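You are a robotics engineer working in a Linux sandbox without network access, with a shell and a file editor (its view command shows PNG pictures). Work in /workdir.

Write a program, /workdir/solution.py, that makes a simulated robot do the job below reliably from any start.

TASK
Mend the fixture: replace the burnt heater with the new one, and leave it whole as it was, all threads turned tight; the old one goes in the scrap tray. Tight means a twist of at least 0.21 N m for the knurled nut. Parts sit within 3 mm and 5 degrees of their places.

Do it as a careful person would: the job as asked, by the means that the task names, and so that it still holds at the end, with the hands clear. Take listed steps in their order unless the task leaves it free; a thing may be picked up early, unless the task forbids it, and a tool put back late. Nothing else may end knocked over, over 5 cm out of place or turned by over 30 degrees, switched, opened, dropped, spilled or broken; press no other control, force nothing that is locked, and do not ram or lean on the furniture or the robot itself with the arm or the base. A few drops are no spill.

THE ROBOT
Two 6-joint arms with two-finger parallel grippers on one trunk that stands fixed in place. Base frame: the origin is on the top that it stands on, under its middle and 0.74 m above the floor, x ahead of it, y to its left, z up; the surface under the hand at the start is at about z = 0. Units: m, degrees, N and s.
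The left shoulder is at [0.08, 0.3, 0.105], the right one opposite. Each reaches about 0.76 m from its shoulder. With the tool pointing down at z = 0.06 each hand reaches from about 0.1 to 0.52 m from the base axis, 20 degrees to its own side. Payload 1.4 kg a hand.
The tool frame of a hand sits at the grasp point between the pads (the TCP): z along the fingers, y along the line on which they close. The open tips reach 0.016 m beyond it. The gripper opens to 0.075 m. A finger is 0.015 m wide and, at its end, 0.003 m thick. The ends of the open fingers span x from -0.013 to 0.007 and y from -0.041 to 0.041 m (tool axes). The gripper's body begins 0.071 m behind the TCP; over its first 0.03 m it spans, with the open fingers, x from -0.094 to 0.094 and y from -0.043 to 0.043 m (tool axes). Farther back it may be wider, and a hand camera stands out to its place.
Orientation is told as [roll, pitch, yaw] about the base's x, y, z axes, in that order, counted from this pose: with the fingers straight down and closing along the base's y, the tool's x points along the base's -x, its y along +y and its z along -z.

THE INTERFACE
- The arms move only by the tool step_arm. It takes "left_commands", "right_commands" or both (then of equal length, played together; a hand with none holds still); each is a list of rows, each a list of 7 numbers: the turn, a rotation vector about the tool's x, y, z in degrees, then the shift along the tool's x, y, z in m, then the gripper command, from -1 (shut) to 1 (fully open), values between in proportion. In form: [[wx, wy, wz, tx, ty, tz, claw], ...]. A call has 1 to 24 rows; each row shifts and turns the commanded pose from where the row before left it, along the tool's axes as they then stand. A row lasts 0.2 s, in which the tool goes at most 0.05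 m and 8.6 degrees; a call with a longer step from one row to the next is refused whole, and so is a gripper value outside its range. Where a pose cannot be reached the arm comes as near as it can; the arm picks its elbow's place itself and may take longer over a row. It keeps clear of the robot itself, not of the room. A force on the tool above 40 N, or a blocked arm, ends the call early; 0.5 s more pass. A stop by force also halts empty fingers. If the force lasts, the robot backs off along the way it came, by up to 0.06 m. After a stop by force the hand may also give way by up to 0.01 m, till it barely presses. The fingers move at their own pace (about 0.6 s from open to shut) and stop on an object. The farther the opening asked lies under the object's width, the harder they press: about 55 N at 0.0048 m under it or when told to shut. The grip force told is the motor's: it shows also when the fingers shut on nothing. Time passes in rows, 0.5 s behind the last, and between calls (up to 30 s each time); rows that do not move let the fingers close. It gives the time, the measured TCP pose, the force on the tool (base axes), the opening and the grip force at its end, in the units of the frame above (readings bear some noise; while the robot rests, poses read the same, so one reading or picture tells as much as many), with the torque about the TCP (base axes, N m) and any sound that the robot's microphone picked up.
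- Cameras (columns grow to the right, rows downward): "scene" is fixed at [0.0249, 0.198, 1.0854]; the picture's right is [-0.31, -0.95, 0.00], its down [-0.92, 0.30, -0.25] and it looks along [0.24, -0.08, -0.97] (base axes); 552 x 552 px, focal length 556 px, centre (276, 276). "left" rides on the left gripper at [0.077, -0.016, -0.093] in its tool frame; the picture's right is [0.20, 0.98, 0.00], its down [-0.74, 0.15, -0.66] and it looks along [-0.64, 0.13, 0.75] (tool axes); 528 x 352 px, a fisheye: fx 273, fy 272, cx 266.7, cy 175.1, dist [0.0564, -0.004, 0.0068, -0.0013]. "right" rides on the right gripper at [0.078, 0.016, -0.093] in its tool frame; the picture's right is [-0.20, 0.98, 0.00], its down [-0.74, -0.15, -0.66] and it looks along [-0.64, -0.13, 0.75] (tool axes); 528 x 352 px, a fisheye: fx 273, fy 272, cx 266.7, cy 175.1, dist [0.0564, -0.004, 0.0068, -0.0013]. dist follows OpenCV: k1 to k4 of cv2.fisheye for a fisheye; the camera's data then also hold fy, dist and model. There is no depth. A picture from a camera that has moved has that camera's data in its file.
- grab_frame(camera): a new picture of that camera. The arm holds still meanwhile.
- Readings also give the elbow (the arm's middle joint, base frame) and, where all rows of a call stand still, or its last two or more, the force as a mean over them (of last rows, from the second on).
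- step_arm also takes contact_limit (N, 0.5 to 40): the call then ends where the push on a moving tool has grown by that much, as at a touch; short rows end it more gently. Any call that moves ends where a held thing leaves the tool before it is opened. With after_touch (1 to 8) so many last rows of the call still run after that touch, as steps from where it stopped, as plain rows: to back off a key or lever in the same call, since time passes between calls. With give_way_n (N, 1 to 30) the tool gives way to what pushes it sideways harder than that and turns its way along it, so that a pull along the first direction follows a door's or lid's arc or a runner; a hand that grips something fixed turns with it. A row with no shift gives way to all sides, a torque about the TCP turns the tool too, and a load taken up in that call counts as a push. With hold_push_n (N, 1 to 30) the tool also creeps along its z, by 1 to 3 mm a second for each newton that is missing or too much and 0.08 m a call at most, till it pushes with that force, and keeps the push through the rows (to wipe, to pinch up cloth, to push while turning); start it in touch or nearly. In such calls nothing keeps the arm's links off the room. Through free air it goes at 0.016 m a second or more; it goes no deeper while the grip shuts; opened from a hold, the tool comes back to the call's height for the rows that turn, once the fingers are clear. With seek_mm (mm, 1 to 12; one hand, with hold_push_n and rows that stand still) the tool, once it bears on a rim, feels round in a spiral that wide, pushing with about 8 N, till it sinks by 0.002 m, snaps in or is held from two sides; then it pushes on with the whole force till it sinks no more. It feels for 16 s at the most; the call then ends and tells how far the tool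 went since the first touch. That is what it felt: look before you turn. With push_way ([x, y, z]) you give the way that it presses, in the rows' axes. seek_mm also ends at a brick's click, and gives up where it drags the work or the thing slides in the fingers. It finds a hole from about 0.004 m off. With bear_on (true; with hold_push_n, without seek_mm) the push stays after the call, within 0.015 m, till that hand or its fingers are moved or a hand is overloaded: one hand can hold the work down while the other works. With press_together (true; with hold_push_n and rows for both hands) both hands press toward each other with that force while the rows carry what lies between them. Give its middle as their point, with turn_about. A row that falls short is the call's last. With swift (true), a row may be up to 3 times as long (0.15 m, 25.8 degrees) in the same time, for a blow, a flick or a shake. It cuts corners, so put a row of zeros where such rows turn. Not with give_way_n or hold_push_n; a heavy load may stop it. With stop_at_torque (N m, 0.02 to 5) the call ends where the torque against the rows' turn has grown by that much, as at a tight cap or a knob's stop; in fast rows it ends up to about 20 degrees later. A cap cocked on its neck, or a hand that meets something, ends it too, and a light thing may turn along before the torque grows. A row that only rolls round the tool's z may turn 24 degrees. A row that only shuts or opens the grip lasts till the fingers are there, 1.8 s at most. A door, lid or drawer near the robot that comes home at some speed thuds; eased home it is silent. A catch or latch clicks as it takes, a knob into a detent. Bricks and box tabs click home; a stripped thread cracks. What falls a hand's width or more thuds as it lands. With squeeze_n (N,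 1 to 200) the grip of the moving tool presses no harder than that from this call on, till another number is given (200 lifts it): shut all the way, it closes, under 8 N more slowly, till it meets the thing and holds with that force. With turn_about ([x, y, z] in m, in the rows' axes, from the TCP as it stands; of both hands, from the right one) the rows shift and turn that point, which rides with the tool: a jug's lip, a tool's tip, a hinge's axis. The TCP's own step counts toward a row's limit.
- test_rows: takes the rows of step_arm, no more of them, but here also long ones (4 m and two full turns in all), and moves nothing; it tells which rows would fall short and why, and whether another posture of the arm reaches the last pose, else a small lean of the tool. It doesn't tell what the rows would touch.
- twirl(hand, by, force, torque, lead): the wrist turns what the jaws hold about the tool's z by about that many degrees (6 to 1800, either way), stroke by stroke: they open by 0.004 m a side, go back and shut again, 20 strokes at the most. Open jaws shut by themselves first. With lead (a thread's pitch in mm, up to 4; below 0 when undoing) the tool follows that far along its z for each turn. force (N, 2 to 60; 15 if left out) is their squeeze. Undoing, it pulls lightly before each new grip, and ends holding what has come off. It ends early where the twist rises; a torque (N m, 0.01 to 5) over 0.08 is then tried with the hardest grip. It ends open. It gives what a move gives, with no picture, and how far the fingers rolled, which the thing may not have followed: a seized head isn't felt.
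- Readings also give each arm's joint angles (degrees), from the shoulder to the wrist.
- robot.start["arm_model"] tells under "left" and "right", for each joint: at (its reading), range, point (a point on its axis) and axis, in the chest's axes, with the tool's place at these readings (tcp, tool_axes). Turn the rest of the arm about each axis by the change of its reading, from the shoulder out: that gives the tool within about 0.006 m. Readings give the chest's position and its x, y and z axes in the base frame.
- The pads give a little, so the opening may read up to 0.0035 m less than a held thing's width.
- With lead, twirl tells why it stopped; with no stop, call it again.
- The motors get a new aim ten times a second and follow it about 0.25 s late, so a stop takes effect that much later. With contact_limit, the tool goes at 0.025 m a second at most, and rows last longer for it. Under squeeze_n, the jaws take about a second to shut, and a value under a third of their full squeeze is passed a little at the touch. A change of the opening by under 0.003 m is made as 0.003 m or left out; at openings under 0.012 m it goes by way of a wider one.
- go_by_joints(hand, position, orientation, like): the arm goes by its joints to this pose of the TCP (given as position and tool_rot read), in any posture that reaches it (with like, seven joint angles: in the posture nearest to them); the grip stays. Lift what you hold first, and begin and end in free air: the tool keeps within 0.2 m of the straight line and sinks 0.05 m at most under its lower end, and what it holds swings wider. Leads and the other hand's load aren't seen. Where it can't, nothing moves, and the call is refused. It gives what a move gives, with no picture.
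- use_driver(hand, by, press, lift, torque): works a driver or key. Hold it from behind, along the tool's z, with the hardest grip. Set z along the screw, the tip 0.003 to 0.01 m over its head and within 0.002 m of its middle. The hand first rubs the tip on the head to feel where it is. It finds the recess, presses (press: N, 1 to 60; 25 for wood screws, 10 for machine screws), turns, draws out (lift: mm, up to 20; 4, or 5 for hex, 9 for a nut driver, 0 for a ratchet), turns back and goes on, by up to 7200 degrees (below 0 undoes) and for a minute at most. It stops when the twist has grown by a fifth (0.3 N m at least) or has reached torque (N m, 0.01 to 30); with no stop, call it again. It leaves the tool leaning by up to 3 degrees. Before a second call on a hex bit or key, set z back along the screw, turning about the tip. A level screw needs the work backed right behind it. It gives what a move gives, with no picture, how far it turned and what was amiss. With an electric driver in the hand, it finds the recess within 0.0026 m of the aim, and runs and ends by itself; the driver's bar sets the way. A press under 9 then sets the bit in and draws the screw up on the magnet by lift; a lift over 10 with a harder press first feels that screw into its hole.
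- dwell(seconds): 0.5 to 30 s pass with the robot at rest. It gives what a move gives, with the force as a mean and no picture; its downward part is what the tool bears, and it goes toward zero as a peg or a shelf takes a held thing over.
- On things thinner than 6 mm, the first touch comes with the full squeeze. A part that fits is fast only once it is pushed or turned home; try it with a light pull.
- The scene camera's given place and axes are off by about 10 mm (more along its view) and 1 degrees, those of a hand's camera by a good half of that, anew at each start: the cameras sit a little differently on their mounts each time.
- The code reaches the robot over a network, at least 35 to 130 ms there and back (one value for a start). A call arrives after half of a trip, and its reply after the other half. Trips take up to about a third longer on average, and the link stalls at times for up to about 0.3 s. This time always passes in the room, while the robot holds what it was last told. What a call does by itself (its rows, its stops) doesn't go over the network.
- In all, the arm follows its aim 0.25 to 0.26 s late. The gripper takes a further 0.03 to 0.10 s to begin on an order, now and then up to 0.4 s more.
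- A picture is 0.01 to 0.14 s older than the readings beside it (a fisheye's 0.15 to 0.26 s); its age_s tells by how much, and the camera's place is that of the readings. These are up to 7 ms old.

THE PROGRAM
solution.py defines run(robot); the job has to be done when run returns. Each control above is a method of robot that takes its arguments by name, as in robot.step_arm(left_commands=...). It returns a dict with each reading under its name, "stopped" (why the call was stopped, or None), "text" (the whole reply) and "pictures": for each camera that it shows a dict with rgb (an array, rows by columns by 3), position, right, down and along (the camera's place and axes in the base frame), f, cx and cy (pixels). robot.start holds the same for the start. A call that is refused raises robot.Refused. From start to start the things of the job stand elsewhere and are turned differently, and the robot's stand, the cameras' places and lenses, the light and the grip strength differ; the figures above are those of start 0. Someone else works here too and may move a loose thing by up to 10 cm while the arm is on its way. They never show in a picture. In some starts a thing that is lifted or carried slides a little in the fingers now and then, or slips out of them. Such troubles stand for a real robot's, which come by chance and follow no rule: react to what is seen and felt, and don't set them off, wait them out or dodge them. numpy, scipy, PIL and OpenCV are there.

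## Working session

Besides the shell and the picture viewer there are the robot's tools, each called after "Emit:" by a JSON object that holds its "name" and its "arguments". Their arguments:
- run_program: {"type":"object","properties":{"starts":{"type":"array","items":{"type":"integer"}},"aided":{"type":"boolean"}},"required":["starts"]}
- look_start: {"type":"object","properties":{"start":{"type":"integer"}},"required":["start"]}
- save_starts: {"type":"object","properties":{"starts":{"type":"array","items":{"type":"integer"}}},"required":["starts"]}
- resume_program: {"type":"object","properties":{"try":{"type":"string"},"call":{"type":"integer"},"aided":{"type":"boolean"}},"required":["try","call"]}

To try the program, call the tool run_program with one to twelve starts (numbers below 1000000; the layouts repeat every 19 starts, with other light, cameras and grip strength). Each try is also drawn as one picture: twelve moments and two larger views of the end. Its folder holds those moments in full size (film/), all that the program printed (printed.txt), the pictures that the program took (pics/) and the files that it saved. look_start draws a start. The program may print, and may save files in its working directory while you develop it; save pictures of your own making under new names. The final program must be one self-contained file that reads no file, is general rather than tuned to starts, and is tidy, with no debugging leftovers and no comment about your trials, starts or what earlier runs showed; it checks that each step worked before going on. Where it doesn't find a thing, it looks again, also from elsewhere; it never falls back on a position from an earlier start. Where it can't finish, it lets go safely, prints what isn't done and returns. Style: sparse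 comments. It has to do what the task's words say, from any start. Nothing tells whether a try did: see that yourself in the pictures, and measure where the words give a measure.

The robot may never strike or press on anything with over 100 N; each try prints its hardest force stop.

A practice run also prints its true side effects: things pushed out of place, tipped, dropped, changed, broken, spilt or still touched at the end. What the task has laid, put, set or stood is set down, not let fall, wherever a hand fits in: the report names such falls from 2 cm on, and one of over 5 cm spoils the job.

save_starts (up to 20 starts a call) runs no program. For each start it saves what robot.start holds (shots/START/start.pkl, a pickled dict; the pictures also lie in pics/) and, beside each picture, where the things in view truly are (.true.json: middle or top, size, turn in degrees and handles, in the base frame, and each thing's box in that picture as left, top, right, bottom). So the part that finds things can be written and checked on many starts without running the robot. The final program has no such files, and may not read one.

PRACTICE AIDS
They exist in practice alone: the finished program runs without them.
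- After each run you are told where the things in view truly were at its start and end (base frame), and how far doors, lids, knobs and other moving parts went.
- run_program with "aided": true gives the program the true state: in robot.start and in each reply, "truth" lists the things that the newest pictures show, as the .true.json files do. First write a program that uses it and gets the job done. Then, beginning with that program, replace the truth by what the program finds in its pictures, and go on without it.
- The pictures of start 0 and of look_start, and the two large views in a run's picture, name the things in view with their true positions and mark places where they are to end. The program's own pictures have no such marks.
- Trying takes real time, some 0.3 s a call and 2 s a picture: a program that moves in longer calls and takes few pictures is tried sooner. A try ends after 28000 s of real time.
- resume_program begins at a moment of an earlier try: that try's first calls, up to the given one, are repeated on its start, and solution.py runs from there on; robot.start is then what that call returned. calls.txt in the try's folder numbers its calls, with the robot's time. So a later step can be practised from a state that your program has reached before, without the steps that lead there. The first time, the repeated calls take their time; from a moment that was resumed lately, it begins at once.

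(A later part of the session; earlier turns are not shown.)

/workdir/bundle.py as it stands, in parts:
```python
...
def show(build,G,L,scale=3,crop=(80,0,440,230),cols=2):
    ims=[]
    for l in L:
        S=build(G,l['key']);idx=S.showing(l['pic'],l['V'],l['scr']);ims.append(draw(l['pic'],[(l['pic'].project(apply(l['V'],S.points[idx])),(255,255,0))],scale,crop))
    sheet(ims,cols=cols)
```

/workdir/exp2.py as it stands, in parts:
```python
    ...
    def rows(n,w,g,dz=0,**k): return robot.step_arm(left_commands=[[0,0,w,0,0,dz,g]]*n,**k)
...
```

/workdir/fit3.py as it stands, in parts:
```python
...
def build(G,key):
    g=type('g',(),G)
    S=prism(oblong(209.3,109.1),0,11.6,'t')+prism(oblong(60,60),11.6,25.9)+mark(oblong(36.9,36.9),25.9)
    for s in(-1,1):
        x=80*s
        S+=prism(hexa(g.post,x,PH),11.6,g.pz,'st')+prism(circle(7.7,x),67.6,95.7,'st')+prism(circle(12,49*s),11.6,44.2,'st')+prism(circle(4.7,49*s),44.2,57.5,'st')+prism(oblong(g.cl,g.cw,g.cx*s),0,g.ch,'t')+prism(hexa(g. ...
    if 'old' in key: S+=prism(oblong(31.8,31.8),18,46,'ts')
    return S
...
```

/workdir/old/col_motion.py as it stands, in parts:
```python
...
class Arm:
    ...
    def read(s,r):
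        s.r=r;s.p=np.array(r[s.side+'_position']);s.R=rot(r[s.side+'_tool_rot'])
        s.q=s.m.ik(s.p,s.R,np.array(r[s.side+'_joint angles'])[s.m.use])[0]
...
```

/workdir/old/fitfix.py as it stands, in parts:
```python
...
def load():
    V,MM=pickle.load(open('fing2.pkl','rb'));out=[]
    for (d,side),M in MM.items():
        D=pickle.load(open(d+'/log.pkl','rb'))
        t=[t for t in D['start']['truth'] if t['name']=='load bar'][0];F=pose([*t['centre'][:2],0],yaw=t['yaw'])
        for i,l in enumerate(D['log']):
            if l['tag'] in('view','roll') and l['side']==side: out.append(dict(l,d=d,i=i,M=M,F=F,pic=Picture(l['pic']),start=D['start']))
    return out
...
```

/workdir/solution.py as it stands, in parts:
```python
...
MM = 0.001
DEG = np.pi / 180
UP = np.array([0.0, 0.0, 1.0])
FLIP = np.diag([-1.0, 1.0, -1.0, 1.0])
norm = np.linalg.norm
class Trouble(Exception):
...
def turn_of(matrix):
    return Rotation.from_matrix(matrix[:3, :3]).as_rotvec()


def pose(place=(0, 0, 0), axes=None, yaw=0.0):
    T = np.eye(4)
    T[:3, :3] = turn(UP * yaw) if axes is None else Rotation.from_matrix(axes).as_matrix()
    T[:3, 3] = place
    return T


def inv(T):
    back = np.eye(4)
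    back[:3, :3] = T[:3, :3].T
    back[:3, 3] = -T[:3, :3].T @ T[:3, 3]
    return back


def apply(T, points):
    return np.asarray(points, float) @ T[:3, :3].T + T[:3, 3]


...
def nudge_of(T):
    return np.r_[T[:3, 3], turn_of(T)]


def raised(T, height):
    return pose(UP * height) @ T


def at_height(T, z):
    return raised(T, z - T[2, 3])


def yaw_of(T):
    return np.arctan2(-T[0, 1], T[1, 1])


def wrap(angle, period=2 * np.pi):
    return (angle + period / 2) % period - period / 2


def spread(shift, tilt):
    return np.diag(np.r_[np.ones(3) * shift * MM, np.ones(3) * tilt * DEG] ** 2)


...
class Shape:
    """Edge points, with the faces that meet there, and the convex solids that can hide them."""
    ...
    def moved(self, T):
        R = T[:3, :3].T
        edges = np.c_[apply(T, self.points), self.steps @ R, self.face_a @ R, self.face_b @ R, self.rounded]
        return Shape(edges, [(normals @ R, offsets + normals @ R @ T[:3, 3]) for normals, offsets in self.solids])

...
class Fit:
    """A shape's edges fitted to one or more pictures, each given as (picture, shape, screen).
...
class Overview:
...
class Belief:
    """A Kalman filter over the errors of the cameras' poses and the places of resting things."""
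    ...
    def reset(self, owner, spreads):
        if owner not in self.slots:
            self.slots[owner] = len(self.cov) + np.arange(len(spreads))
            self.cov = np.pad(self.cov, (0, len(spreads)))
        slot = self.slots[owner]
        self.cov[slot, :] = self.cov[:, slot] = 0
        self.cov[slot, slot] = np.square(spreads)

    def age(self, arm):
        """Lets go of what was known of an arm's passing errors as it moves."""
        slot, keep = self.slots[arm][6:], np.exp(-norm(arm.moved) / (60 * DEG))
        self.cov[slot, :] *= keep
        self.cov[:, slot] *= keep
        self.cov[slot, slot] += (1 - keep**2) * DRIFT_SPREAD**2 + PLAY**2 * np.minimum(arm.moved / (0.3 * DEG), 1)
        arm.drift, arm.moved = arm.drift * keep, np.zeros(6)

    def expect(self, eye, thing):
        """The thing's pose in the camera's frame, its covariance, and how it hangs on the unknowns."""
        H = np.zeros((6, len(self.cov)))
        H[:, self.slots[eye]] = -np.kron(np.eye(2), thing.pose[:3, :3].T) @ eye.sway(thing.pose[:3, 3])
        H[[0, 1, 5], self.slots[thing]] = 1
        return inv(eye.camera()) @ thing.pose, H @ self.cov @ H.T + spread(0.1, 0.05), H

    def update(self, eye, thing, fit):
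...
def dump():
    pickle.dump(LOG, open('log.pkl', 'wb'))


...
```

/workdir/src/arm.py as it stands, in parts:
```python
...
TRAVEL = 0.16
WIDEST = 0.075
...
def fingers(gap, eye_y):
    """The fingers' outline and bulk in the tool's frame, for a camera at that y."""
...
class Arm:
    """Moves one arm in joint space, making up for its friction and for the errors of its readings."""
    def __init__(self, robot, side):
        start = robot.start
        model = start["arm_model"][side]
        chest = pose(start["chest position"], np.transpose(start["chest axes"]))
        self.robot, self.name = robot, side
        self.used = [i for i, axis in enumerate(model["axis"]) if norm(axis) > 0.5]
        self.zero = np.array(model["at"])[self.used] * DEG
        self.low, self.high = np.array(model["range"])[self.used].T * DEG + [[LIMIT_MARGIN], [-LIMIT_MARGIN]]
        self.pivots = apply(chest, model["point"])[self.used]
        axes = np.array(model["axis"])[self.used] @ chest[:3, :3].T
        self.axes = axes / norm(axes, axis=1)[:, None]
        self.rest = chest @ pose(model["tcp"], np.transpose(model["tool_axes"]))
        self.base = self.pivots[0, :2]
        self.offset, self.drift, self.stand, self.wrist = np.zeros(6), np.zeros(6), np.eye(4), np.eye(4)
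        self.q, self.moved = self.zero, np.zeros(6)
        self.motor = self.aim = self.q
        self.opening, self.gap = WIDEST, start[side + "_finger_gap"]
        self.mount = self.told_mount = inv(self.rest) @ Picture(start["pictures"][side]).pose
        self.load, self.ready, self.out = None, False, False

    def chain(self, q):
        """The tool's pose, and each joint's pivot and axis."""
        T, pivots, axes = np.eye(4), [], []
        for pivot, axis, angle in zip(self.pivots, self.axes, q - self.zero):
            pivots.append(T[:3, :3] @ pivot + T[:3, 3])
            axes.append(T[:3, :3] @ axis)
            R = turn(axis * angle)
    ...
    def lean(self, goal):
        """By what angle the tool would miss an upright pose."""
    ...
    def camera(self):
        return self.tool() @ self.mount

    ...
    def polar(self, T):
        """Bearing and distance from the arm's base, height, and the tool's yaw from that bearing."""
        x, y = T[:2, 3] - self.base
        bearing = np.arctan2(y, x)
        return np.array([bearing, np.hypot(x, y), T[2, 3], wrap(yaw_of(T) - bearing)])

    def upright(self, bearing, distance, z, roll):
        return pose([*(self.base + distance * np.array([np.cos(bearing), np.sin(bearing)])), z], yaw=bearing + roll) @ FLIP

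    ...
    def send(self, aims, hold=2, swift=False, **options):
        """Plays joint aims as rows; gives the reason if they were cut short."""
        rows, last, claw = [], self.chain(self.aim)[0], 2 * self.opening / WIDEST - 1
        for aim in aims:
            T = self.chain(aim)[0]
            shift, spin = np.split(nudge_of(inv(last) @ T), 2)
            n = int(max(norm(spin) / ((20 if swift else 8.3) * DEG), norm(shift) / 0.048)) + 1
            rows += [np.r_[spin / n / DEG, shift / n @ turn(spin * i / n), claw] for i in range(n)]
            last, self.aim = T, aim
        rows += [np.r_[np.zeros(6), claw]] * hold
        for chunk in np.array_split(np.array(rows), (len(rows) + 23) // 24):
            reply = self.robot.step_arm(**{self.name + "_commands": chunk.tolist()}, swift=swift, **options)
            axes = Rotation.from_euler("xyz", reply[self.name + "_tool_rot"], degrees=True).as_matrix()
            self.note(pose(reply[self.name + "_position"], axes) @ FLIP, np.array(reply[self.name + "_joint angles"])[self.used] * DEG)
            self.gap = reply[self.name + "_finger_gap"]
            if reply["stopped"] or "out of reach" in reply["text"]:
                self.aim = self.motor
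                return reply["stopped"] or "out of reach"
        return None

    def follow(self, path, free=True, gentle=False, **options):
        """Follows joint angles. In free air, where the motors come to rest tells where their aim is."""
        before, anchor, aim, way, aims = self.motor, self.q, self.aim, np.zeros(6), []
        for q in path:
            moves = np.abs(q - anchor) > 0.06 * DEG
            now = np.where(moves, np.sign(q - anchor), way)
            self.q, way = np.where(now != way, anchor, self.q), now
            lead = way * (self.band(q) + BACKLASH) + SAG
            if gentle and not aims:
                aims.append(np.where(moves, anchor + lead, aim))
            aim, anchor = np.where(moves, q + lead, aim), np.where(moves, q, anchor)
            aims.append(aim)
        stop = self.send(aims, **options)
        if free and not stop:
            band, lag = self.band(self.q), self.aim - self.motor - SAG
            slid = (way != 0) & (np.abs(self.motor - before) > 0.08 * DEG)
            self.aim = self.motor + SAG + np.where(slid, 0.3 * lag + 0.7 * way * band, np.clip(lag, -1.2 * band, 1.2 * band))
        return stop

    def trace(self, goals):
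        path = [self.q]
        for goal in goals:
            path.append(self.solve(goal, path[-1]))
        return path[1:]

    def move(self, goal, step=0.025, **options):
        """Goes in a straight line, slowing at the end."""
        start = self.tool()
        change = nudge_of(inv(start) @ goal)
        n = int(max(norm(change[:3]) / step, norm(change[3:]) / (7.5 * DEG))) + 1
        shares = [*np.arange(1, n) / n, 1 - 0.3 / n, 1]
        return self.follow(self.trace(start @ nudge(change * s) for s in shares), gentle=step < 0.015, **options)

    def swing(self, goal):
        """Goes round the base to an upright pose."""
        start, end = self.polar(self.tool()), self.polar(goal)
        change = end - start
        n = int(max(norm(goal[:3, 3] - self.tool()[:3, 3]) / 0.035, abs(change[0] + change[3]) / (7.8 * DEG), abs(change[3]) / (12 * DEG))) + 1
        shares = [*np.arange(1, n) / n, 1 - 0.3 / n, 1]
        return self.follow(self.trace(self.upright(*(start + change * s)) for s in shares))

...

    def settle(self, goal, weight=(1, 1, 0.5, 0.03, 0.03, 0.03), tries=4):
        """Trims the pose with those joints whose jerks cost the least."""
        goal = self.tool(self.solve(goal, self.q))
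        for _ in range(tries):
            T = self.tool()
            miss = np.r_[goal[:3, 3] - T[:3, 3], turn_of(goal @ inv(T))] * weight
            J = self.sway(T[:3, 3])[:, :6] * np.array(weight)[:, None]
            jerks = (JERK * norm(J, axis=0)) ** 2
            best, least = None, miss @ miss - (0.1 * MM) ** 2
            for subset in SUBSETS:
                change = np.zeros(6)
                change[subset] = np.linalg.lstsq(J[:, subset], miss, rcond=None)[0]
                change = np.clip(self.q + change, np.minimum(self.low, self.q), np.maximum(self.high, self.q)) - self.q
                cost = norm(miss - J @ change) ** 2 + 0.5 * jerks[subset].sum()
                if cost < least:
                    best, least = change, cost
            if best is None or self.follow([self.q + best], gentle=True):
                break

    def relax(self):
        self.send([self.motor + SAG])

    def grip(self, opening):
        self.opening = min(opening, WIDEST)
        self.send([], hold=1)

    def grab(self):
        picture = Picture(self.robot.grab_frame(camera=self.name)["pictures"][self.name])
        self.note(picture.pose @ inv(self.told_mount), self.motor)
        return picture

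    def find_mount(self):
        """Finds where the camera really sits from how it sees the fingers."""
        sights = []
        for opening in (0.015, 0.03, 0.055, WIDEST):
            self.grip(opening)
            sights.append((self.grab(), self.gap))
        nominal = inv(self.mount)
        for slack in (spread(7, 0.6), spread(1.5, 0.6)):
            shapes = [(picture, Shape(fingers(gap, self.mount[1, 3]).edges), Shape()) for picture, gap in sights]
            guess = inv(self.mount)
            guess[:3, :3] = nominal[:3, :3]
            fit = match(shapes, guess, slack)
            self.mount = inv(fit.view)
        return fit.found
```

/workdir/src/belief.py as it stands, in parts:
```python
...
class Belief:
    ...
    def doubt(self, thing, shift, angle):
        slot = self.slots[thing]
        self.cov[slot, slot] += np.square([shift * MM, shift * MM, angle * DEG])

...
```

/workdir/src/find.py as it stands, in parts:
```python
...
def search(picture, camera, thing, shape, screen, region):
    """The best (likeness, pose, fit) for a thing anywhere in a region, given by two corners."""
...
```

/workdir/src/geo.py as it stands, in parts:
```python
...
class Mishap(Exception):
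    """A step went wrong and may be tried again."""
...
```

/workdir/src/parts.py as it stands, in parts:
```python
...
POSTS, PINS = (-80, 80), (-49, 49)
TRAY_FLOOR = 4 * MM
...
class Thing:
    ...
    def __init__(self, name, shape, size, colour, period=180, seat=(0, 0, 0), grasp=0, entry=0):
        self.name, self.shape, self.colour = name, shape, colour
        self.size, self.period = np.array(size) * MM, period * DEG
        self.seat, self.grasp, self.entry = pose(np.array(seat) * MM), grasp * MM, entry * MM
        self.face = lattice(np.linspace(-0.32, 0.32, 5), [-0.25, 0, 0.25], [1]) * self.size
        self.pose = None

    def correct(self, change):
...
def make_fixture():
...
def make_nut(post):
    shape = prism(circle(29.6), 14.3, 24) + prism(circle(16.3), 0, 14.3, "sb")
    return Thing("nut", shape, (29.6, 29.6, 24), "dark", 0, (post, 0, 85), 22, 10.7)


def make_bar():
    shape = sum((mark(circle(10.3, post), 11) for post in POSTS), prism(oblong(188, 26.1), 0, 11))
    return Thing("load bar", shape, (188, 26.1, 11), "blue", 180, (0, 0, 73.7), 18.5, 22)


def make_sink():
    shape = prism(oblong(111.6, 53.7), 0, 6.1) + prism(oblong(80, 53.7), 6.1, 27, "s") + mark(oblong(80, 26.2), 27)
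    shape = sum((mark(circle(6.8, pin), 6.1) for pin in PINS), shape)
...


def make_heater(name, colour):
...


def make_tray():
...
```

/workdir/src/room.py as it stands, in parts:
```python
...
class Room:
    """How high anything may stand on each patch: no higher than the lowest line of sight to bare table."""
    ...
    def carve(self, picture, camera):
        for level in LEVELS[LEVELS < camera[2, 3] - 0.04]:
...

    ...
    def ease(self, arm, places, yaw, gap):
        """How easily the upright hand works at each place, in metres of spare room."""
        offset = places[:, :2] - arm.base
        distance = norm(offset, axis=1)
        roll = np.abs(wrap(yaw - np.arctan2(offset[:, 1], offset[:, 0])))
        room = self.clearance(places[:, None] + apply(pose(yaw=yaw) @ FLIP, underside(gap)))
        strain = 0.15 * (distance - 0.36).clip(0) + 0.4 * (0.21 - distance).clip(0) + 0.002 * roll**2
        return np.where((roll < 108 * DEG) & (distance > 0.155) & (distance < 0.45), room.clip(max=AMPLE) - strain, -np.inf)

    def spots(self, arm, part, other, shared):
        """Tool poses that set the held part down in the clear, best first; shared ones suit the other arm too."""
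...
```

View /workdir/v/a.png

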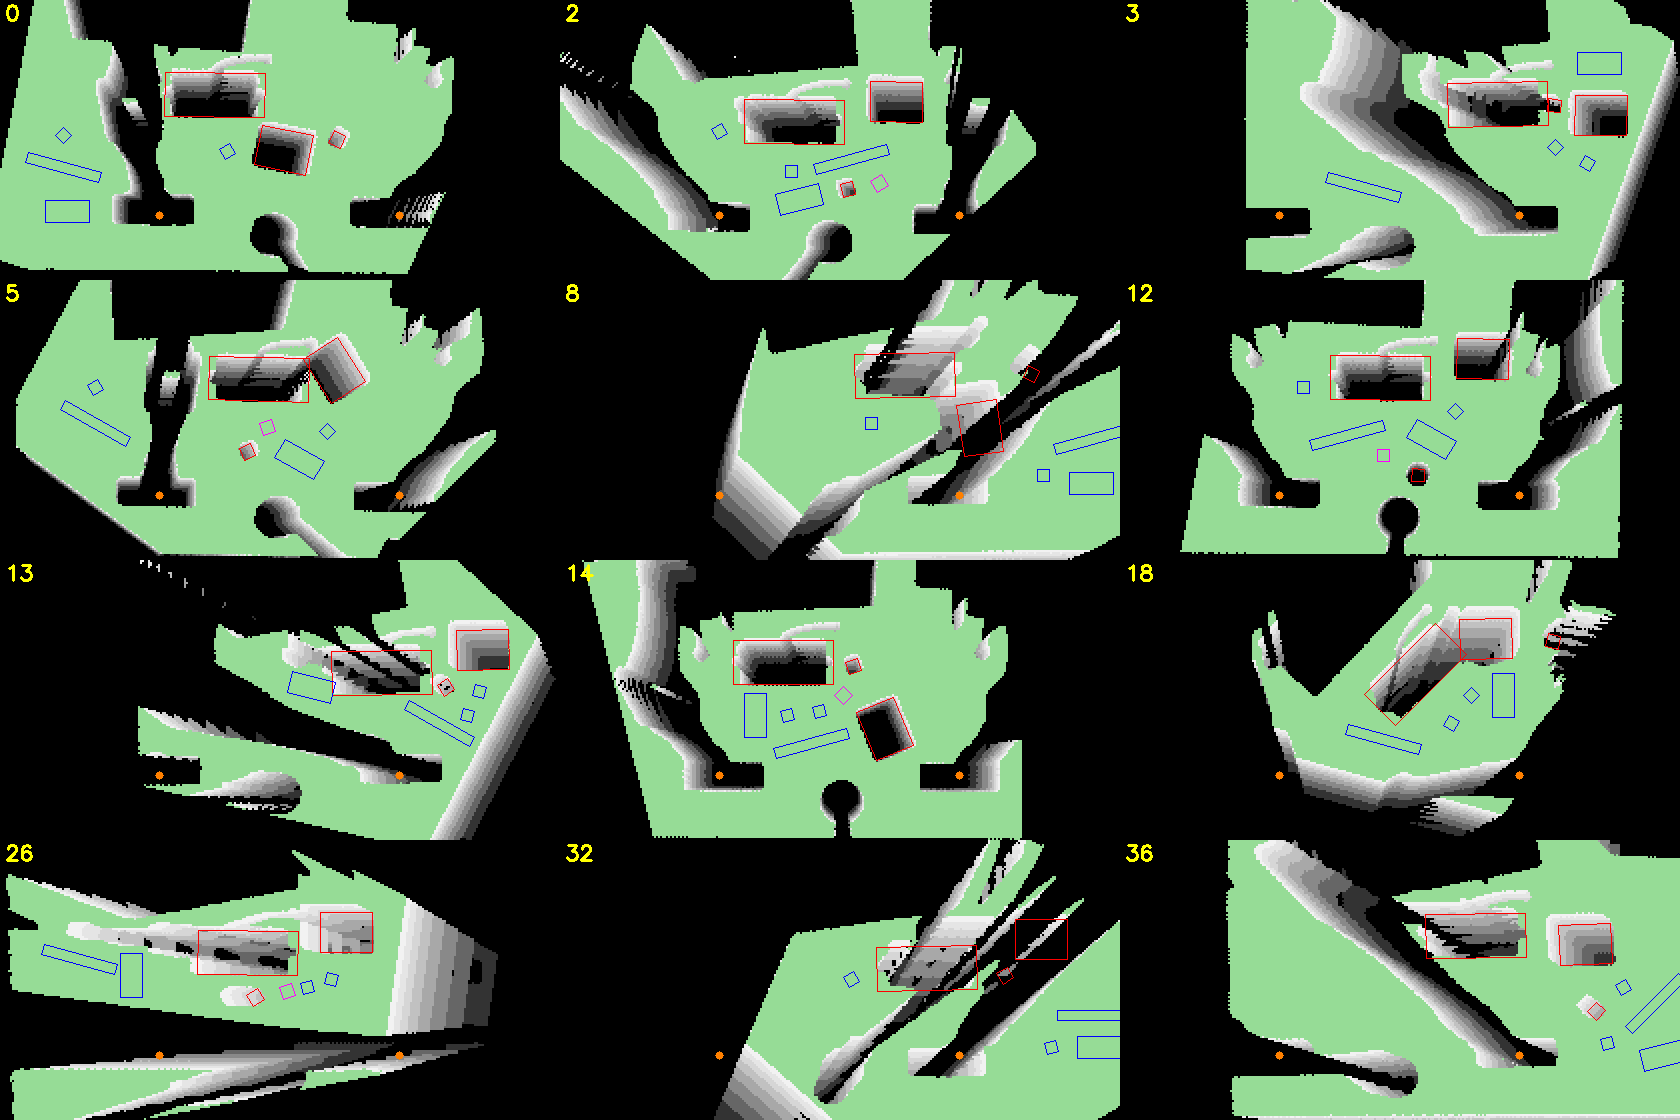

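```bash
cd /workdir && python3 - <<'E'
s=open('src/room.py').read()
s=s.replace('''        distance = norm(offset, axis=1)
        roll = np.abs(wrap(yaw - np.arctan2(offset[:, 1], offset[:, 0])))
''','''        distance, bearing = norm(offset, axis=1), np.arctan2(offset[:, 1], offset[:, 0])
        roll = np.abs(wrap(yaw - bearing))
''')
s=s.replace("+ 0.002 * roll**2\n","+ 0.002 * roll**2 + 0.002 * bearing**4\n")
open('src/room.py','w').write(s)

s=open('src/arm.py').read()
s=s.replace('''"""Plays joint aims as rows; gives the reason if they were cut short."""''','''"""Plays joint aims as rows."""''')
s=s.replace('''                return reply["stopped"] or "out of reach"
        return None
''','''                raise Mishap(reply["stopped"] or "out of reach")
''')
s=s.replace('''        stop = self.send(aims, **options)
        if free and not stop:''','''        self.send(aims, **options)
        if free:''')
s=s.replace('''np.clip(lag, -1.2 * band, 1.2 * band))
        return stop
''','''np.clip(lag, -1.2 * band, 1.2 * band))
''')
s=s.replace("        return self.follow(","        self.follow(")
s=s.replace('''    def settle(self, goal, weight=(1, 1, 0.5, 0.03, 0.03, 0.03), tries=4):''','''    def settle(self, goal, tolerance=0.3 * MM, weight=(1, 1, 0.5, 0.03, 0.03, 0.03)):''')
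s=s.replace("        for _ in range(tries):\n            T = self.tool()","        for _ in range(4):\n            T = self.tool()")
s=s.replace('''            if best is None or self.follow([self.q + best], gentle=True):
                break
''','''            if best is None or norm(miss) < tolerance:
                break
            self.follow([self.q + best], gentle=True)
''')
s=s.replace('''        self.load, self.ready, self.out = None, False, False
''','''        self.load, self.ready, self.out = None, False, False
        self.inward = -np.sign(self.base[1])
''')
open('src/arm.py','w').write(s)
s=open('src/parts.py').read()
s=s.replace('''        self.pose = None
''','''        self.pose = self.hold = None
''')
open('src/parts.py','w').write(s)
E
cat > src/cell.py <<'E'
# Seeing and going

TABLE = ((0.02, -0.72), (0.52, 0.72))


class Cell:
    """The arms and cameras, and what they know of the things."""

    def __init__(self, robot):
        self.arms, self.scene = [Arm(robot, "left"), Arm(robot, "right")], Overview(robot)
        self.belief, self.room = Belief(), Room()
        self.fixture, self.tray = make_fixture(), make_tray()
        self.nuts, self.bar, self.sink = [make_nut(post) for post in POSTS], make_bar(), make_sink()
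        self.old, self.new = make_heater("burnt heater", "dark"), make_heater("new heater", "copper")
        self.seated, self.standing = [self.old, self.sink, self.bar, *self.nuts], []
        self.belief.reset(self.scene, SCENE_SPREAD)
        for arm in self.arms:
            self.belief.reset(arm, ARM_SPREAD)

    def pose_of(self, part):
        return self.fixture.pose @ part.seat if part in self.seated else part.pose

    def shape_of(self, thing):
        parts = self.seated if thing is self.fixture else []
        return sum((part.shape.moved(part.seat) for part in parts), thing.shape)

    def stand(self, thing, place, shift=4, angle=3):
        thing.pose = place
        self.belief.reset(thing, [shift * MM, shift * MM, angle * DEG])
        if thing not in self.standing:
            self.standing.append(thing)

    def screen(self, eye, thing):
        """What may hide a thing, in the camera's frame."""
        others = [other for other in self.standing if other not in (thing, self.tray)]
        bulk = sum((self.shape_of(other).bulk().moved(other.pose) for other in others), Shape()).moved(inv(eye.camera()))
        if eye in self.arms:
            bulk += fingers(eye.gap, eye.mount[1, 3]).bulk(MM).moved(inv(eye.mount))
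            if eye.load not in (None, thing):
                bulk += eye.load.shape.bulk(2 * MM).moved(inv(eye.mount) @ eye.load.hold)
        return bulk

    def observe(self, eye, picture, thing):
        """Corrects the belief by a thing, if that shows about where it should."""
        guess, slack, _ = self.belief.expect(eye, thing)
        fit = match([(picture, self.shape_of(thing), self.screen(eye, thing))], guess, slack)
        seen = fit.found > 0.42 and fit.length > (60 if thing is self.fixture else 15)
        if seen:
            self.belief.update(eye, thing, fit)
        return seen

    def discover(self, eye, picture, thing, radius=None):
        """Looks for a thing round its last place, or else all over the table."""
        region = TABLE if radius is None else (thing.pose[:2, 3] - radius, thing.pose[:2, 3] + radius)
        shape, screen = self.shape_of(thing), self.screen(eye, thing)
        like, place, fit = search(picture, eye.camera(), thing, shape, screen, region)
        if like < 0.45 or min(norm(place[:2, 3] - arm.base) for arm in self.arms) > 0.5:
            return False
        twist = 0 if thing.pose is None else yaw_of(thing.pose) - yaw_of(place)
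        twist = pose(yaw=twist - wrap(twist, thing.period) if thing.period else twist)
        if thing is not self.fixture or thing.pose is None:
            self.stand(thing, place @ twist, 100, 20)
        guess, slack, _ = self.belief.expect(eye, thing)
        self.belief.update(eye, thing, Fit([(picture, shape, screen)], guess, slack, fit.view @ twist, (2, 2)))
        return True

    def look(self, arm):
        self.belief.age(arm)
        picture = arm.grab()
        if arm.load:
            self.check_hold(arm, picture)
        picture.anchored = self.fixture in self.standing and self.observe(arm, picture, self.fixture)
        if picture.anchored or arm.ready:
            self.room.carve(picture, arm.camera())
        return picture

    def check_hold(self, arm, picture):
        """Measures how the load sits between the fingers, where it may slide and swivel."""
        part = arm.load
        if abs(arm.gap - part.size[1]) > 0.005:
            raise Mishap(f"the {part.name} isn't held")
        sights = [(picture, part.shape, fingers(arm.gap, arm.mount[1, 3]).bulk(MM).moved(inv(arm.mount)))]
        guess, best = inv(arm.mount) @ part.hold, None
        pivot = np.eye(6) + np.block([[np.zeros((3, 3)), np.cross(np.eye(3), -UP * part.grasp).T], [np.zeros((3, 6))]])
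        for shift, angle in ((1.5, 1.5), (6, 8)):
            slack = pivot @ np.diag(np.square([shift * MM, 0.3 * MM, shift * MM, 0.4 * DEG, angle * DEG, 0.4 * DEG])) @ pivot.T
            fit = match(sights, guess, slack)
            if best is None or fit.found > best.found + 0.08:
                best = fit
        if best.found > 0.4:
            part.hold = arm.mount @ best.view
        return best

    def lookouts(self, near=None):
        """Pictures from one place after another."""
        yield self.scene, self.scene.grab()
        for arm in self.arms if near is None else self.nearest(near):
            if arm.load:
                continue
            for bearing, roll in ((0, 0), (0, -50), (50, 0), (50, 50)):
                self.engage(arm, False)
                self.travel(arm, arm.upright(bearing * DEG * arm.inward, 0.22, TRAVEL, roll * DEG * arm.inward))
                yield arm, self.look(arm)
                if roll == 0:
                    yield self.scene, self.scene.grab()

    def hunt(self, things, radius=None):
        missing = list(things)
        for eye, picture in self.lookouts(next((thing.pose for thing in [*things, self.fixture] if thing.pose is not None), None)):
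            missing = [thing for thing in missing if not self.discover(eye, picture, thing, radius)]
            if not missing:
                return
        raise Trouble("can't find the " + " or the ".join(thing.name for thing in missing))

    def nearest(self, place):
        return sorted(self.arms, key=lambda arm: norm(arm.base - place[:2, 3]))

    def rise(self, arm):
        tool = arm.tool()
        if tool[2, 3] < TRAVEL - 0.012:
            arm.move(pose([*tool[:2, 3], TRAVEL], yaw=yaw_of(tool)) @ FLIP)

    def travel(self, arm, goal):
        self.rise(arm)
        arm.swing(at_height(goal, TRAVEL))

    def withdraw(self, arm):
        self.travel(arm, arm.upright(0, 0.24, TRAVEL, 0))
        arm.out = False

    def engage(self, arm, exact=True):
        """Gets the other arm out of the way and, before exact work, sights this one in."""
        for other in self.arms:
            if other is not arm and other.out:
                self.withdraw(other)
        arm.out = True
        if exact and not arm.ready:
            self.sight_in(arm)

    def sight_in(self, arm):
        for roll in (40, -40, 0):
            self.travel(arm, arm.upright(10 * DEG * arm.inward, 0.23, TRAVEL, roll * DEG * arm.inward))
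            if arm.find_mount():
                break
        else:
            raise Trouble(f"the {arm.name} camera doesn't see its fingers")
        views = 0
        for back, roll in ((0.04, 0), (0.03, 55), (0.03, -55), (0.1, 0), (0, 80), (0, -80)):
            bearing, distance = arm.polar(self.fixture.pose)[:2]
            self.travel(arm, arm.upright(bearing, np.clip(distance - back, 0.19, 0.33), TRAVEL, roll * DEG))
            picture = self.look(arm)
            views += picture.anchored or self.discover(arm, picture, self.fixture, 0.08)
            if views == 3:
                break
        if views < 2:
            raise Trouble(f"the {arm.name} camera doesn't find the fixture")
        arm.ready = True

    def review(self):
        """Brings the loose things and the chart of free room up to date."""
        picture = self.scene.grab()
        self.observe(self.scene, picture, self.fixture)
        self.room.carve(picture, self.scene.camera())

    def chart(self, *ignored):
        things = [(thing, (self.shape_of(thing), thing.pose)) for thing in self.standing]
        self.room.chart([item for thing, item in things if thing not in ignored], [item for thing, item in things if thing in ignored])
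E
cat > src/job.py <<'E'
# The job

PITCH = 1.25 * MM
STROKE = 114 * DEG
NEAR = 0.03


class Job(Cell):
    def reaches(self, arm, place, height):
        distance = arm.polar(place)[1]
        return distance < 0.42 and arm.lean(raised(arm.upright(*arm.polar(place)[:3], 45 * DEG), height)) < 1.5 * DEG

    def arm_for(self, part, home):
        """The arm that takes a part: best one that can also bring it home."""
        main, other = self.nearest(self.fixture.pose)
        if part in self.seated:
            return self.server(part)
        wanted = self.server(part) if home == "seat" else self.nearest(self.tray.pose)[0]
        for arm in (wanted, *self.nearest(part.pose)):
            if self.reaches(arm, part.pose, part.grasp + NEAR):
                return arm
        return self.nearest(part.pose)[0]

    def server(self, part):
        """The arm that works at a part's seat."""
        main, seat = self.nearest(self.fixture.pose)[0], self.fixture.pose @ part.seat
        return main if main.polar(seat)[1] < 0.39 else self.nearest(seat)[0]

    def plan_grasp(self, arm, part):
        """The part's pose in the tool's frame for the easiest grasp; long parts are best taken as before."""
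        place = self.pose_of(part)
        self.chart(self.fixture if part in self.seated else part)
        scores = []
        for twist in np.arange(0, 2 * np.pi - 0.01, part.period or 15 * DEG):
            hold = inv(pose(UP * part.grasp, yaw=twist) @ FLIP)
            tool = place @ inv(hold)
            score = self.room.ease(arm, tool[None, :3, 3], yaw_of(tool), part.size[1] + 0.02)[0]
            if part.hold is not None and part.period > np.pi / 2 and norm(turn_of(inv(hold) @ part.hold)) < 1:
                score += 0.015
            scores.append((score - 0.01 * (arm.lean(raised(tool, NEAR)) / DEG - 1).clip(0) if score > -np.inf else score, hold))
        score, hold = max(scores, key=lambda item: item[0])
        if score == -np.inf:
            raise Trouble(f"the {part.name} is out of reach")
        return hold

    def sight(self, arm, part):
        """Looks at a part; a loose one that has been moved is looked for."""
        picture = self.look(arm)
        if part in self.seated:
            if not picture.anchored:
                raise Mishap("the fixture doesn't show")
            return
        self.belief.doubt(part, 2, 2)
        if not self.observe(arm, picture, part):
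            if not self.discover(arm, picture, part, 0.14):
                self.rise(arm)
                self.hunt([part], 0.16)
            raise Mishap(f"the {part.name} wasn't where expected")

    def approach(self, arm, part, hold):
        """Brings the open fingers round a part."""
        def goal():
            return self.pose_of(part) @ inv(hold)

        arm.opening = WIDEST
        self.travel(arm, goal())
        self.sight(arm, part)
        arm.move(raised(goal(), NEAR))
        self.sight(arm, part)
        arm.grip(part.size[1] + 0.017)
        arm.settle(raised(goal(), NEAR), MM)
        arm.move(goal(), 0.008)
        self.sight(arm, part)
        arm.settle(goal(), 0.7 * MM)

    def close(self, arm, part):
        arm.grip(0)
        if abs(arm.gap - part.size[1]) > 0.004:
            raise Mishap(f"the fingers missed the {part.name}")

    def adopt(self, arm, part, hold):
        (self.seated if part in self.seated else self.standing).remove(part)
        arm.load, part.hold = part, hold

    def take(self, arm, part):
        self.engage(arm)
        hold = self.plan_grasp(arm, part)
        self.approach(arm, part, hold)
        entry = part.entry if part in self.seated else 0
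        if entry and part in self.nuts:
            hold = self.unscrew(arm, part)
        else:
            self.close(arm, part)
            arm.relax()
            hold = pose(apply(inv(arm.tool()), self.pose_of(part)[:3, 3]) * [1, 0, 1], hold[:3, :3])
        self.adopt(arm, part, hold)
        arm.move(raised(arm.tool(), entry + 0.012), 0.005, free=False)
        arm.move(raised(arm.tool(), 0.01), 0.005)
        self.look(arm)

    def over(self, arm, nut, rise):
        return raised(self.fixture.pose @ nut.seat, nut.grasp + rise)

    def stuck(self, arm):
        """Tells by a light pull whether the held nut is on its thread; if so, the pull is let go."""
        aim, z = arm.aim, arm.tool()[2, 3]
        arm.move(raised(arm.tool(), 0.008), 0.004, free=False)
        if arm.tool()[2, 3] - z > 0.004:
            return False
        arm.send([aim])
        return True

    def unscrew(self, arm, nut):
        rise = 0
        for stroke in range(20):
            place = self.over(arm, nut, min(rise, 0.004))
            arm.roll(place, -STROKE)
            if stroke % 3 == 0:
                self.sight(arm, nut)
                place = self.over(arm, nut, min(rise, 0.004))
            arm.settle(arm.upright(*arm.polar(place)[:3], -STROKE), 1.2 * MM)
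            self.close(arm, nut)
            hold = pose([0, 0, arm.tool()[2, 3] - nut.seat[2, 3] - rise]) @ FLIP
            arm.roll(place, STROKE, MM, free=False)
            rise = min(rise + PITCH * STROKE / np.pi, nut.entry)
            if stroke >= 5 and not self.stuck(arm):
                return hold
            arm.grip(nut.size[1] + 0.015)
        raise Trouble("a nut doesn't come off")

    def let_go(self, arm, place=None):
        part = arm.load
        arm.relax()
        arm.grip(part.size[1] + 0.015)
        arm.load = None
        if place is None:
            self.seated.append(part)
        else:
            self.stand(part, place)
        arm.move(raised(arm.tool(), NEAR), 0.008)
        arm.grip(WIDEST)

    def set_down(self, arm, place):
        """Lowers the load till it stands at a place."""
        part = arm.load
        self.travel(arm, place @ inv(part.hold))
        arm.move(raised(place @ inv(part.hold), NEAR))
        self.look(arm)
        goal = place @ inv(part.hold)
        arm.move(raised(goal, 0.008), 0.008)
        arm.settle(raised(goal, 0.008), 1.5 * MM)
        for depth in np.arange(4, 17, 3) * MM:
            arm.move(raised(goal, -depth), 0.004, free=False)
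            if arm.tool()[2, 3] > goal[2, 3] - depth + 2.5 * MM:
                break
        landed = arm.tool() @ part.hold
        self.let_go(arm, pose([*landed[:2, 3], place[2, 3]], yaw=yaw_of(landed)))
        self.sight(arm, part)

    def park(self, arm, shared=False):
        part, other = arm.load, next(other for other in self.arms if other is not arm)
        self.review()
        self.chart()
        for tool in self.room.spots(arm, part, other, shared):
            if arm.lean(raised(tool, NEAR)) < DEG:
                twist = yaw_of(FLIP @ part.hold)
                return self.set_down(arm, pose([*tool[:2, 3], 0], yaw=yaw_of(tool) + twist))
        raise Trouble(f"there is no room to put the {part.name} down")

    def scrap(self, arm):
        self.travel(arm, arm.upright(*arm.polar(self.tray.pose)[:3], 0))
        self.sight(arm, self.tray)
        place = raised(self.tray.pose, TRAY_FLOOR)
        options = [place @ pose(yaw=k * np.pi / 2) for k in range(4)]
        self.set_down(arm, min(options, key=lambda option: abs(arm.polar(option @ inv(arm.load.hold))[3])))

    def insert(self, arm):
        """Lowers the load into its seat, or a nut onto its stud."""
        part = arm.load
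        twists = np.arange(0, 2 * np.pi - 0.01, part.period or 15 * DEG)
        rolls = [arm.polar(self.fixture.pose @ part.seat @ pose(yaw=twist) @ inv(part.hold))[3] for twist in twists]
        if part in self.nuts:
            twist = twists[np.argmin(np.abs(np.array(rolls) - 95 * DEG))]
        else:
            twist = 0 if part.period > np.pi / 2 and abs(rolls[0]) < 108 * DEG else twists[np.argmin(np.abs(rolls))]
        seat = part.seat @ pose(yaw=twist)

        def goal(height):
            return raised(self.fixture.pose @ seat @ inv(part.hold), height)

        def height():
            return (inv(self.fixture.pose @ seat) @ arm.tool() @ part.hold)[2, 3]

        weight = (1, 1, 0.3, 0.02, 0.02, 0.02 + 0.3 * part.size[0])
        self.travel(arm, goal(0))
        self.look(arm)
        for _ in range(4):
            arm.move(goal(part.entry + 0.014), 0.012)
            self.look(arm)
            arm.move(goal(part.entry + 0.004), 0.005)
            arm.settle(goal(part.entry + 0.004), weight=weight)
            self.look(arm)
            arm.settle(goal(part.entry + 0.004), weight=weight)
            arm.move(goal(part.entry - 0.006), 0.003, free=False)
            for radius in (1.2 * MM, 2.2 * MM):
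                if height() < part.entry - 0.002:
                    break
                angles = np.linspace(0, 2 * np.pi, 11)
                ring = [pose([radius * np.cos(a), radius * np.sin(a), 0]) @ goal(part.entry - 0.006) for a in angles]
                arm.follow(arm.trace([*ring, goal(part.entry - 0.006)]), free=False)
            if height() < part.entry - 0.002:
                if part in self.nuts:
                    return
                arm.move(goal(-0.004), 0.003, free=False)
                if height() < 0.002:
                    part.seat = seat
                    return
            arm.move(goal(part.entry + 0.008), 0.004, free=False)
        raise Mishap(f"the {part.name} doesn't go in")

    def screw_on(self, arm, nut):
        raise Trouble("todo")

    def bring(self, part, home):
        """One try at getting a part nearer to its home: the table, the tray or its seat."""
        arm = next((arm for arm in self.arms if arm.load is part), None)
        if arm is None:
            arm = self.arm_for(part, home)
            self.take(arm, part)
        if home == "tray" and self.reaches(arm, self.tray.pose, part.grasp + 2 * NEAR):
            self.scrap(arm)
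        elif home == "seat" and arm is self.server(part):
            self.insert(arm)
            if part in self.nuts:
                self.screw_on(arm, part)
            else:
                self.let_go(arm)
        else:
            self.park(arm, home != "table")
            return home == "table"
        return True

    def step(self, part, home):
        for _ in range(6):
            try:
                if self.bring(part, home):
                    return
            except Mishap as mishap:
                print(f"{part.name}: {mishap}")
                for arm in self.arms:
                    if arm.out:
                        if not arm.load:
                            arm.grip(max(arm.opening, arm.gap + 0.015))
                        self.rise(arm)
        raise Trouble(f"the {part.name} doesn't get to the {home}")

    def survey(self):
        picture = self.scene.grab()
        if not self.discover(self.scene, picture, self.fixture):
            self.hunt([self.fixture])
        missing = [thing for thing in (self.tray, self.new) if not self.discover(self.scene, picture, thing)]
        self.engage(self.nearest(self.fixture.pose)[0])
        self.room.carve(picture, self.scene.camera())
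        if missing:
            self.hunt(missing)

    def steps(self):
        out = [(part, "table") for part in (*self.nuts, self.bar, self.sink)]
        return [*out, (self.old, "tray"), *((part, "seat") for part in (self.new, self.sink, self.bar, *self.nuts))]
E
python3 - <<'E'
s=open('/workdir/src/arm.py').read()
s=s.replace('''        nominal = inv(self.mount)
        for slack in (spread(7, 0.6), spread(1.5, 0.6)):
            shapes = [(picture, Shape(fingers(gap, self.mount[1, 3]).edges), Shape()) for picture, gap in sights]
            guess = inv(self.mount)
            guess[:3, :3] = nominal[:3, :3]
            fit = match(shapes, guess, slack)
            self.mount = inv(fit.view)
        return fit.found
''','''        mount = self.told_mount
        for slack in (spread(7, 0.6), spread(1.5, 0.6)):
            shapes = [(picture, Shape(fingers(gap, mount[1, 3]).edges), Shape()) for picture, gap in sights]
            fit = match(shapes, pose(inv(mount)[:3, 3], self.told_mount[:3, :3].T), slack)
            mount = inv(fit.view)
        if fit.found > 0.6:
            self.mount = mount
        return fit.found > 0.6
''')
open('/workdir/src/arm.py','w').write(s)
E
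cat > build.py <<'E'
"""build.py [--resume RUN STEP] files... : dev build; build.py --final"""
import sys,base64,zlib
parts='geo arm parts belief find room cell job'.split()
src='\n\n'.join(open(f'src/{p}.py').read() for p in parts)
args=sys.argv[1:]
if args[:1]==['--final']: src+='\n\n'+open('src/main.py').read();args=[]
elif args[:1]==['--resume']:
    import glob
    f=glob.glob(f'runs/{args[1]}/ck_{args[2]}_*.bin')[0];print('resume at call',f.split('_')[-1][:-4])
    src+='\n\nRESUME=%r\n'%base64.b64encode(open(f,'rb').read()).decode();args=args[3:]
else: src+='\n\nRESUME=None\n'
for f in args: src+='\n\n'+open(f).read()
open('solution.py','w').write(src)
E
cat > devtop.py <<'E'
import pickle, time, sys, base64, zlib, io, traceback
np.set_printoptions(linewidth=200, suppress=True, precision=1)
LOG = []
class Spy:
    def __init__(s, robot):
        s.r = robot; s.n = 0; s.start = robot.start; s.Refused = robot.Refused; s.last = robot.start; s.truth = robot.start.get('truth')
    def __getattr__(s, k):
        if k.startswith('__'): raise AttributeError(k)
        f = getattr(s.r, k)
        def g(**kw):
            out = f(**kw); s.n += 1
            if 't' in out: s.last = out
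            LOG.append(('call', s.n, k, kw, {a: b for a, b in out.items() if a != 'pictures'}))
            if k == 'grab_frame':
                s.pic = out['pictures'][kw['camera']]; s.truth = out.get('truth')
                LOG.append(('raw', s.n, kw['camera'], s.pic))
            if out.get('stopped') or 'out of reach' in out['text']: print('  !', s.n, k, out.get('stopped'), [l[:200] for l in out['text'].split('\n') if 'reach' in l])
            for l in out['text'].split('\n'):
                if 'sound' in l or 'heard' in l: print('  ~', s.n, l[:200])
            return out
        return g
CLASSES = {c.__name__: c for c in (Shape, Arm, Thing, Overview, Belief, Room, Job)}
class Out(pickle.Pickler):
    def persistent_id(s, o):
        if isinstance(o, Spy): return 'robot'
        if isinstance(o, type) and CLASSES.get(o.__name__) is o: return o.__name__
    def reducer_override(s, o):
        if CLASSES.get(type(o).__name__) is type(o): return object.__new__, (type(o),), {k: (None if k == 'distances' else v) for k, v in o.__dict__.items()}
        return NotImplemented
class In(pickle.Unpickler):
    def persistent_load(s, i): return R if i == 'robot' else CLASSES[i]
def checkpoint(job, name, extra=None):
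    b = io.BytesIO(); Out(b).dump((job, R.n, name, extra)); open(f'ck_{name}_{R.n}.bin', 'wb').write(zlib.compress(b.getvalue()))
def traced(cls, name, show):
    f = getattr(cls, name)
    def g(*a, **k):
        before = show(*a, **k)
        if before is not None and not hasattr(before, 'send'): print(R.n, '%.0fs' % R.last['t'], before); return f(*a, **k)
        if before is None: return f(*a, **k)
        next(before); out = f(*a, **k)
        try: before.send(out)
        except StopIteration: pass
        return out
    setattr(cls, name, g)
FITS = []
_match = match
def match(*a):
    f = _match(*a); FITS.append(f); del FITS[:-3]; return f
def rel(job, eye, thing): return inv(thing.pose) @ (eye.tool() if eye in job.arms else eye.camera())
def s_observe(job, eye, picture, thing):
    before = rel(job, eye, thing); seen = yield
    f = FITS[-1]; after = rel(job, eye, thing)
    print('   ', R.n, eye.name[0], thing.name, 'seen' if seen else 'NOT SEEN', '%.2f/%d' % (f.found, f.length), 'd', (after - before)[:3, 3] / MM, turn_of(after @ inv(before)) / DEG, 'at', after[:3, 3] / MM)
    LOG.append(('fit', R.n, thing.name, dict(view=f.view, info=f.info, found=f.found, camera=eye.camera(), pose=thing.pose, seated=[(p.name, p.seat) for p in job.seated], gap=getattr(eye, 'gap', 0), mount=getattr(eye, 'mount', None), q=getattr(eye, 'q', None), load=eye.load and (eye.load.name, eye.load.hold), truth=R.truth)))
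def s_discover(job, eye, picture, thing, radius=None):
    ok = yield
    print('   ', R.n, eye.name[0], 'search', thing.name, (thing.pose[:2, 3] / MM, round(yaw_of(thing.pose) / DEG)) if ok else 'NONE')
def s_hold(job, arm, picture):
    before = arm.load.hold; f = yield
    h = arm.load.hold
    print('   ', R.n, 'hold %.2f/%d' % (f.found, f.length), h[:3, 3] / MM, turn_of(h @ inv(before)) / DEG)
    LOG.append(('hold', R.n, arm.load.name, dict(view=f.view, found=f.found, gap=arm.gap, mount=arm.mount)))
def s_mount(arm):
    ok = yield
    print('   ', R.n, 'mount', ok, '%.2f' % FITS[-1].found, nudge_of(arm.mount @ inv(arm.told_mount)) / np.r_[[MM] * 3, [DEG] * 3])
def s_move(arm, goal, step=0.025, **o):
    yield
    if o.get('free') is False: print('   ', R.n, 'contact move err', (arm.tool() - goal)[:3, 3] / MM, turn_of(arm.tool() @ inv(goal)) / DEG, 'z %.1f' % (arm.tool()[2, 3] / MM))
def s_settle(arm, goal, *a, **o):
    n = R.n; yield
    print('   ', R.n, 'settled in', R.n - n, (arm.tool() - goal)[:3, 3] / MM, turn_of(arm.tool() @ inv(goal)) / DEG)
def s_roll(arm, place, roll, *a, **o):
    yield
    if o.get('free') is False: print('   ', R.n, 'rolled to %.1f' % (arm.polar(arm.tool())[3] / DEG), 'lag %.2f' % ((arm.aim - arm.motor)[5] / DEG), (arm.tool() - place)[:3, 3] / MM, 'Tz', R.last[arm.name + '_torque'][2], 'gap', arm.gap)
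traced(Cell, 'observe', s_observe); traced(Cell, 'discover', s_discover); traced(Cell, 'check_hold', s_hold); traced(Arm, 'find_mount', s_mount)
traced(Arm, 'move', s_move); traced(Arm, 'settle', s_settle); traced(Arm, 'roll', s_roll)
traced(Job, 'take', lambda j, a, p: f'TAKE {p.name} {a.name}')
traced(Job, 'set_down', lambda j, a, p: f'SET DOWN {a.load.name} {p[:3,3]/MM} {yaw_of(p)/DEG:.0f}')
traced(Job, 'insert', lambda j, a: f'INSERT {a.load.name}')
traced(Job, 'let_go', lambda j, a, *r: f'LET GO {a.load.name}')
def run(robot):
    global R
    R = Spy(robot); t0 = time.time()
    try:
        if RESUME: job, R.n, name, extra = In(io.BytesIO(zlib.decompress(base64.b64decode(RESUME)))).load()
        else: job, name = Job(R), None
        work(job, name)
    except Exception: traceback.print_exc(file=sys.stdout)
    finally:
        print('calls', R.n, 'sim', R.last['t'], 'real %.0f' % (time.time() - t0))
        pickle.dump(LOG, open('log.pkl', 'wb'))
def work(job, name):
    if name is None: job.survey()
    for i, (part, home) in list(enumerate(job.steps()))[int(name or 0):]:
        checkpoint(job, str(i)); print('STEP', i, part.name, home)
        job.step(part, home)
E
python3 build.py devtop.py && python3 - <<'E'
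import pickle,sys
src=open('/workdir/solution.py').read()
ns={};exec(src,ns)
st=pickle.load(open('/workdir/shots/0/start.pkl','rb'))
class Rb:
    start=st;Refused=Exception
    def grab_frame(s,camera): return dict(pictures=st['pictures'],text='')
import os;os.chdir('/tmp')
ns['R']=R=ns['Spy'](Rb());job=ns['Job'](R)
pic=job.scene.grab()
for t in(job.fixture,job.tray,job.new): job.discover(job.scene,pic,t)
job.room.carve(pic,job.scene.camera())
for p in(job.nuts[0],job.bar,job.sink,job.old,job.new):
    a=job.arm_for(p,'seat');h=job.plan_grasp(a,p);print(p.name,a.name,a.polar(job.pose_of(p)@ns['inv'](h))*[57.3,1e3,1e3,57.3])
ns['checkpoint'](job,'t')
import zlib,io
b=open('ck_t_1.bin','rb').read();print(len(b));j=ns['In'](io.BytesIO(zlib.decompress(b))).load();print(j[0].belief.slots.keys())
E
```

```text
    1 s search fixture (array([360.2, 149.8]), 89)
    1 s search tray (array([218.1, -24.1]), 79)
    1 s search new heater (array([ 247.4, -162. ]), 63)
nut left [-38.1 376.6 107.  -67.8]
load bar left [-27.1 334.3  92.2 -63.8]
heat sink left [-27.1 334.3  71.  -63.8]
burnt heater left [-27.1 334.3  46.  -63.8]
new heater right [ 36.3 232.8  28.   27. ]
250061
dict_keys([<Overview object at 0x7ff848f71d10>, <Arm object at 0x7ff848f71f90>, <Arm object at 0x7ff848f65940>, <Thing object at 0x7ff848f57650>, <Thing object at 0x7ff848f57550>, <Thing object at 0x7ff861621f40>])
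```

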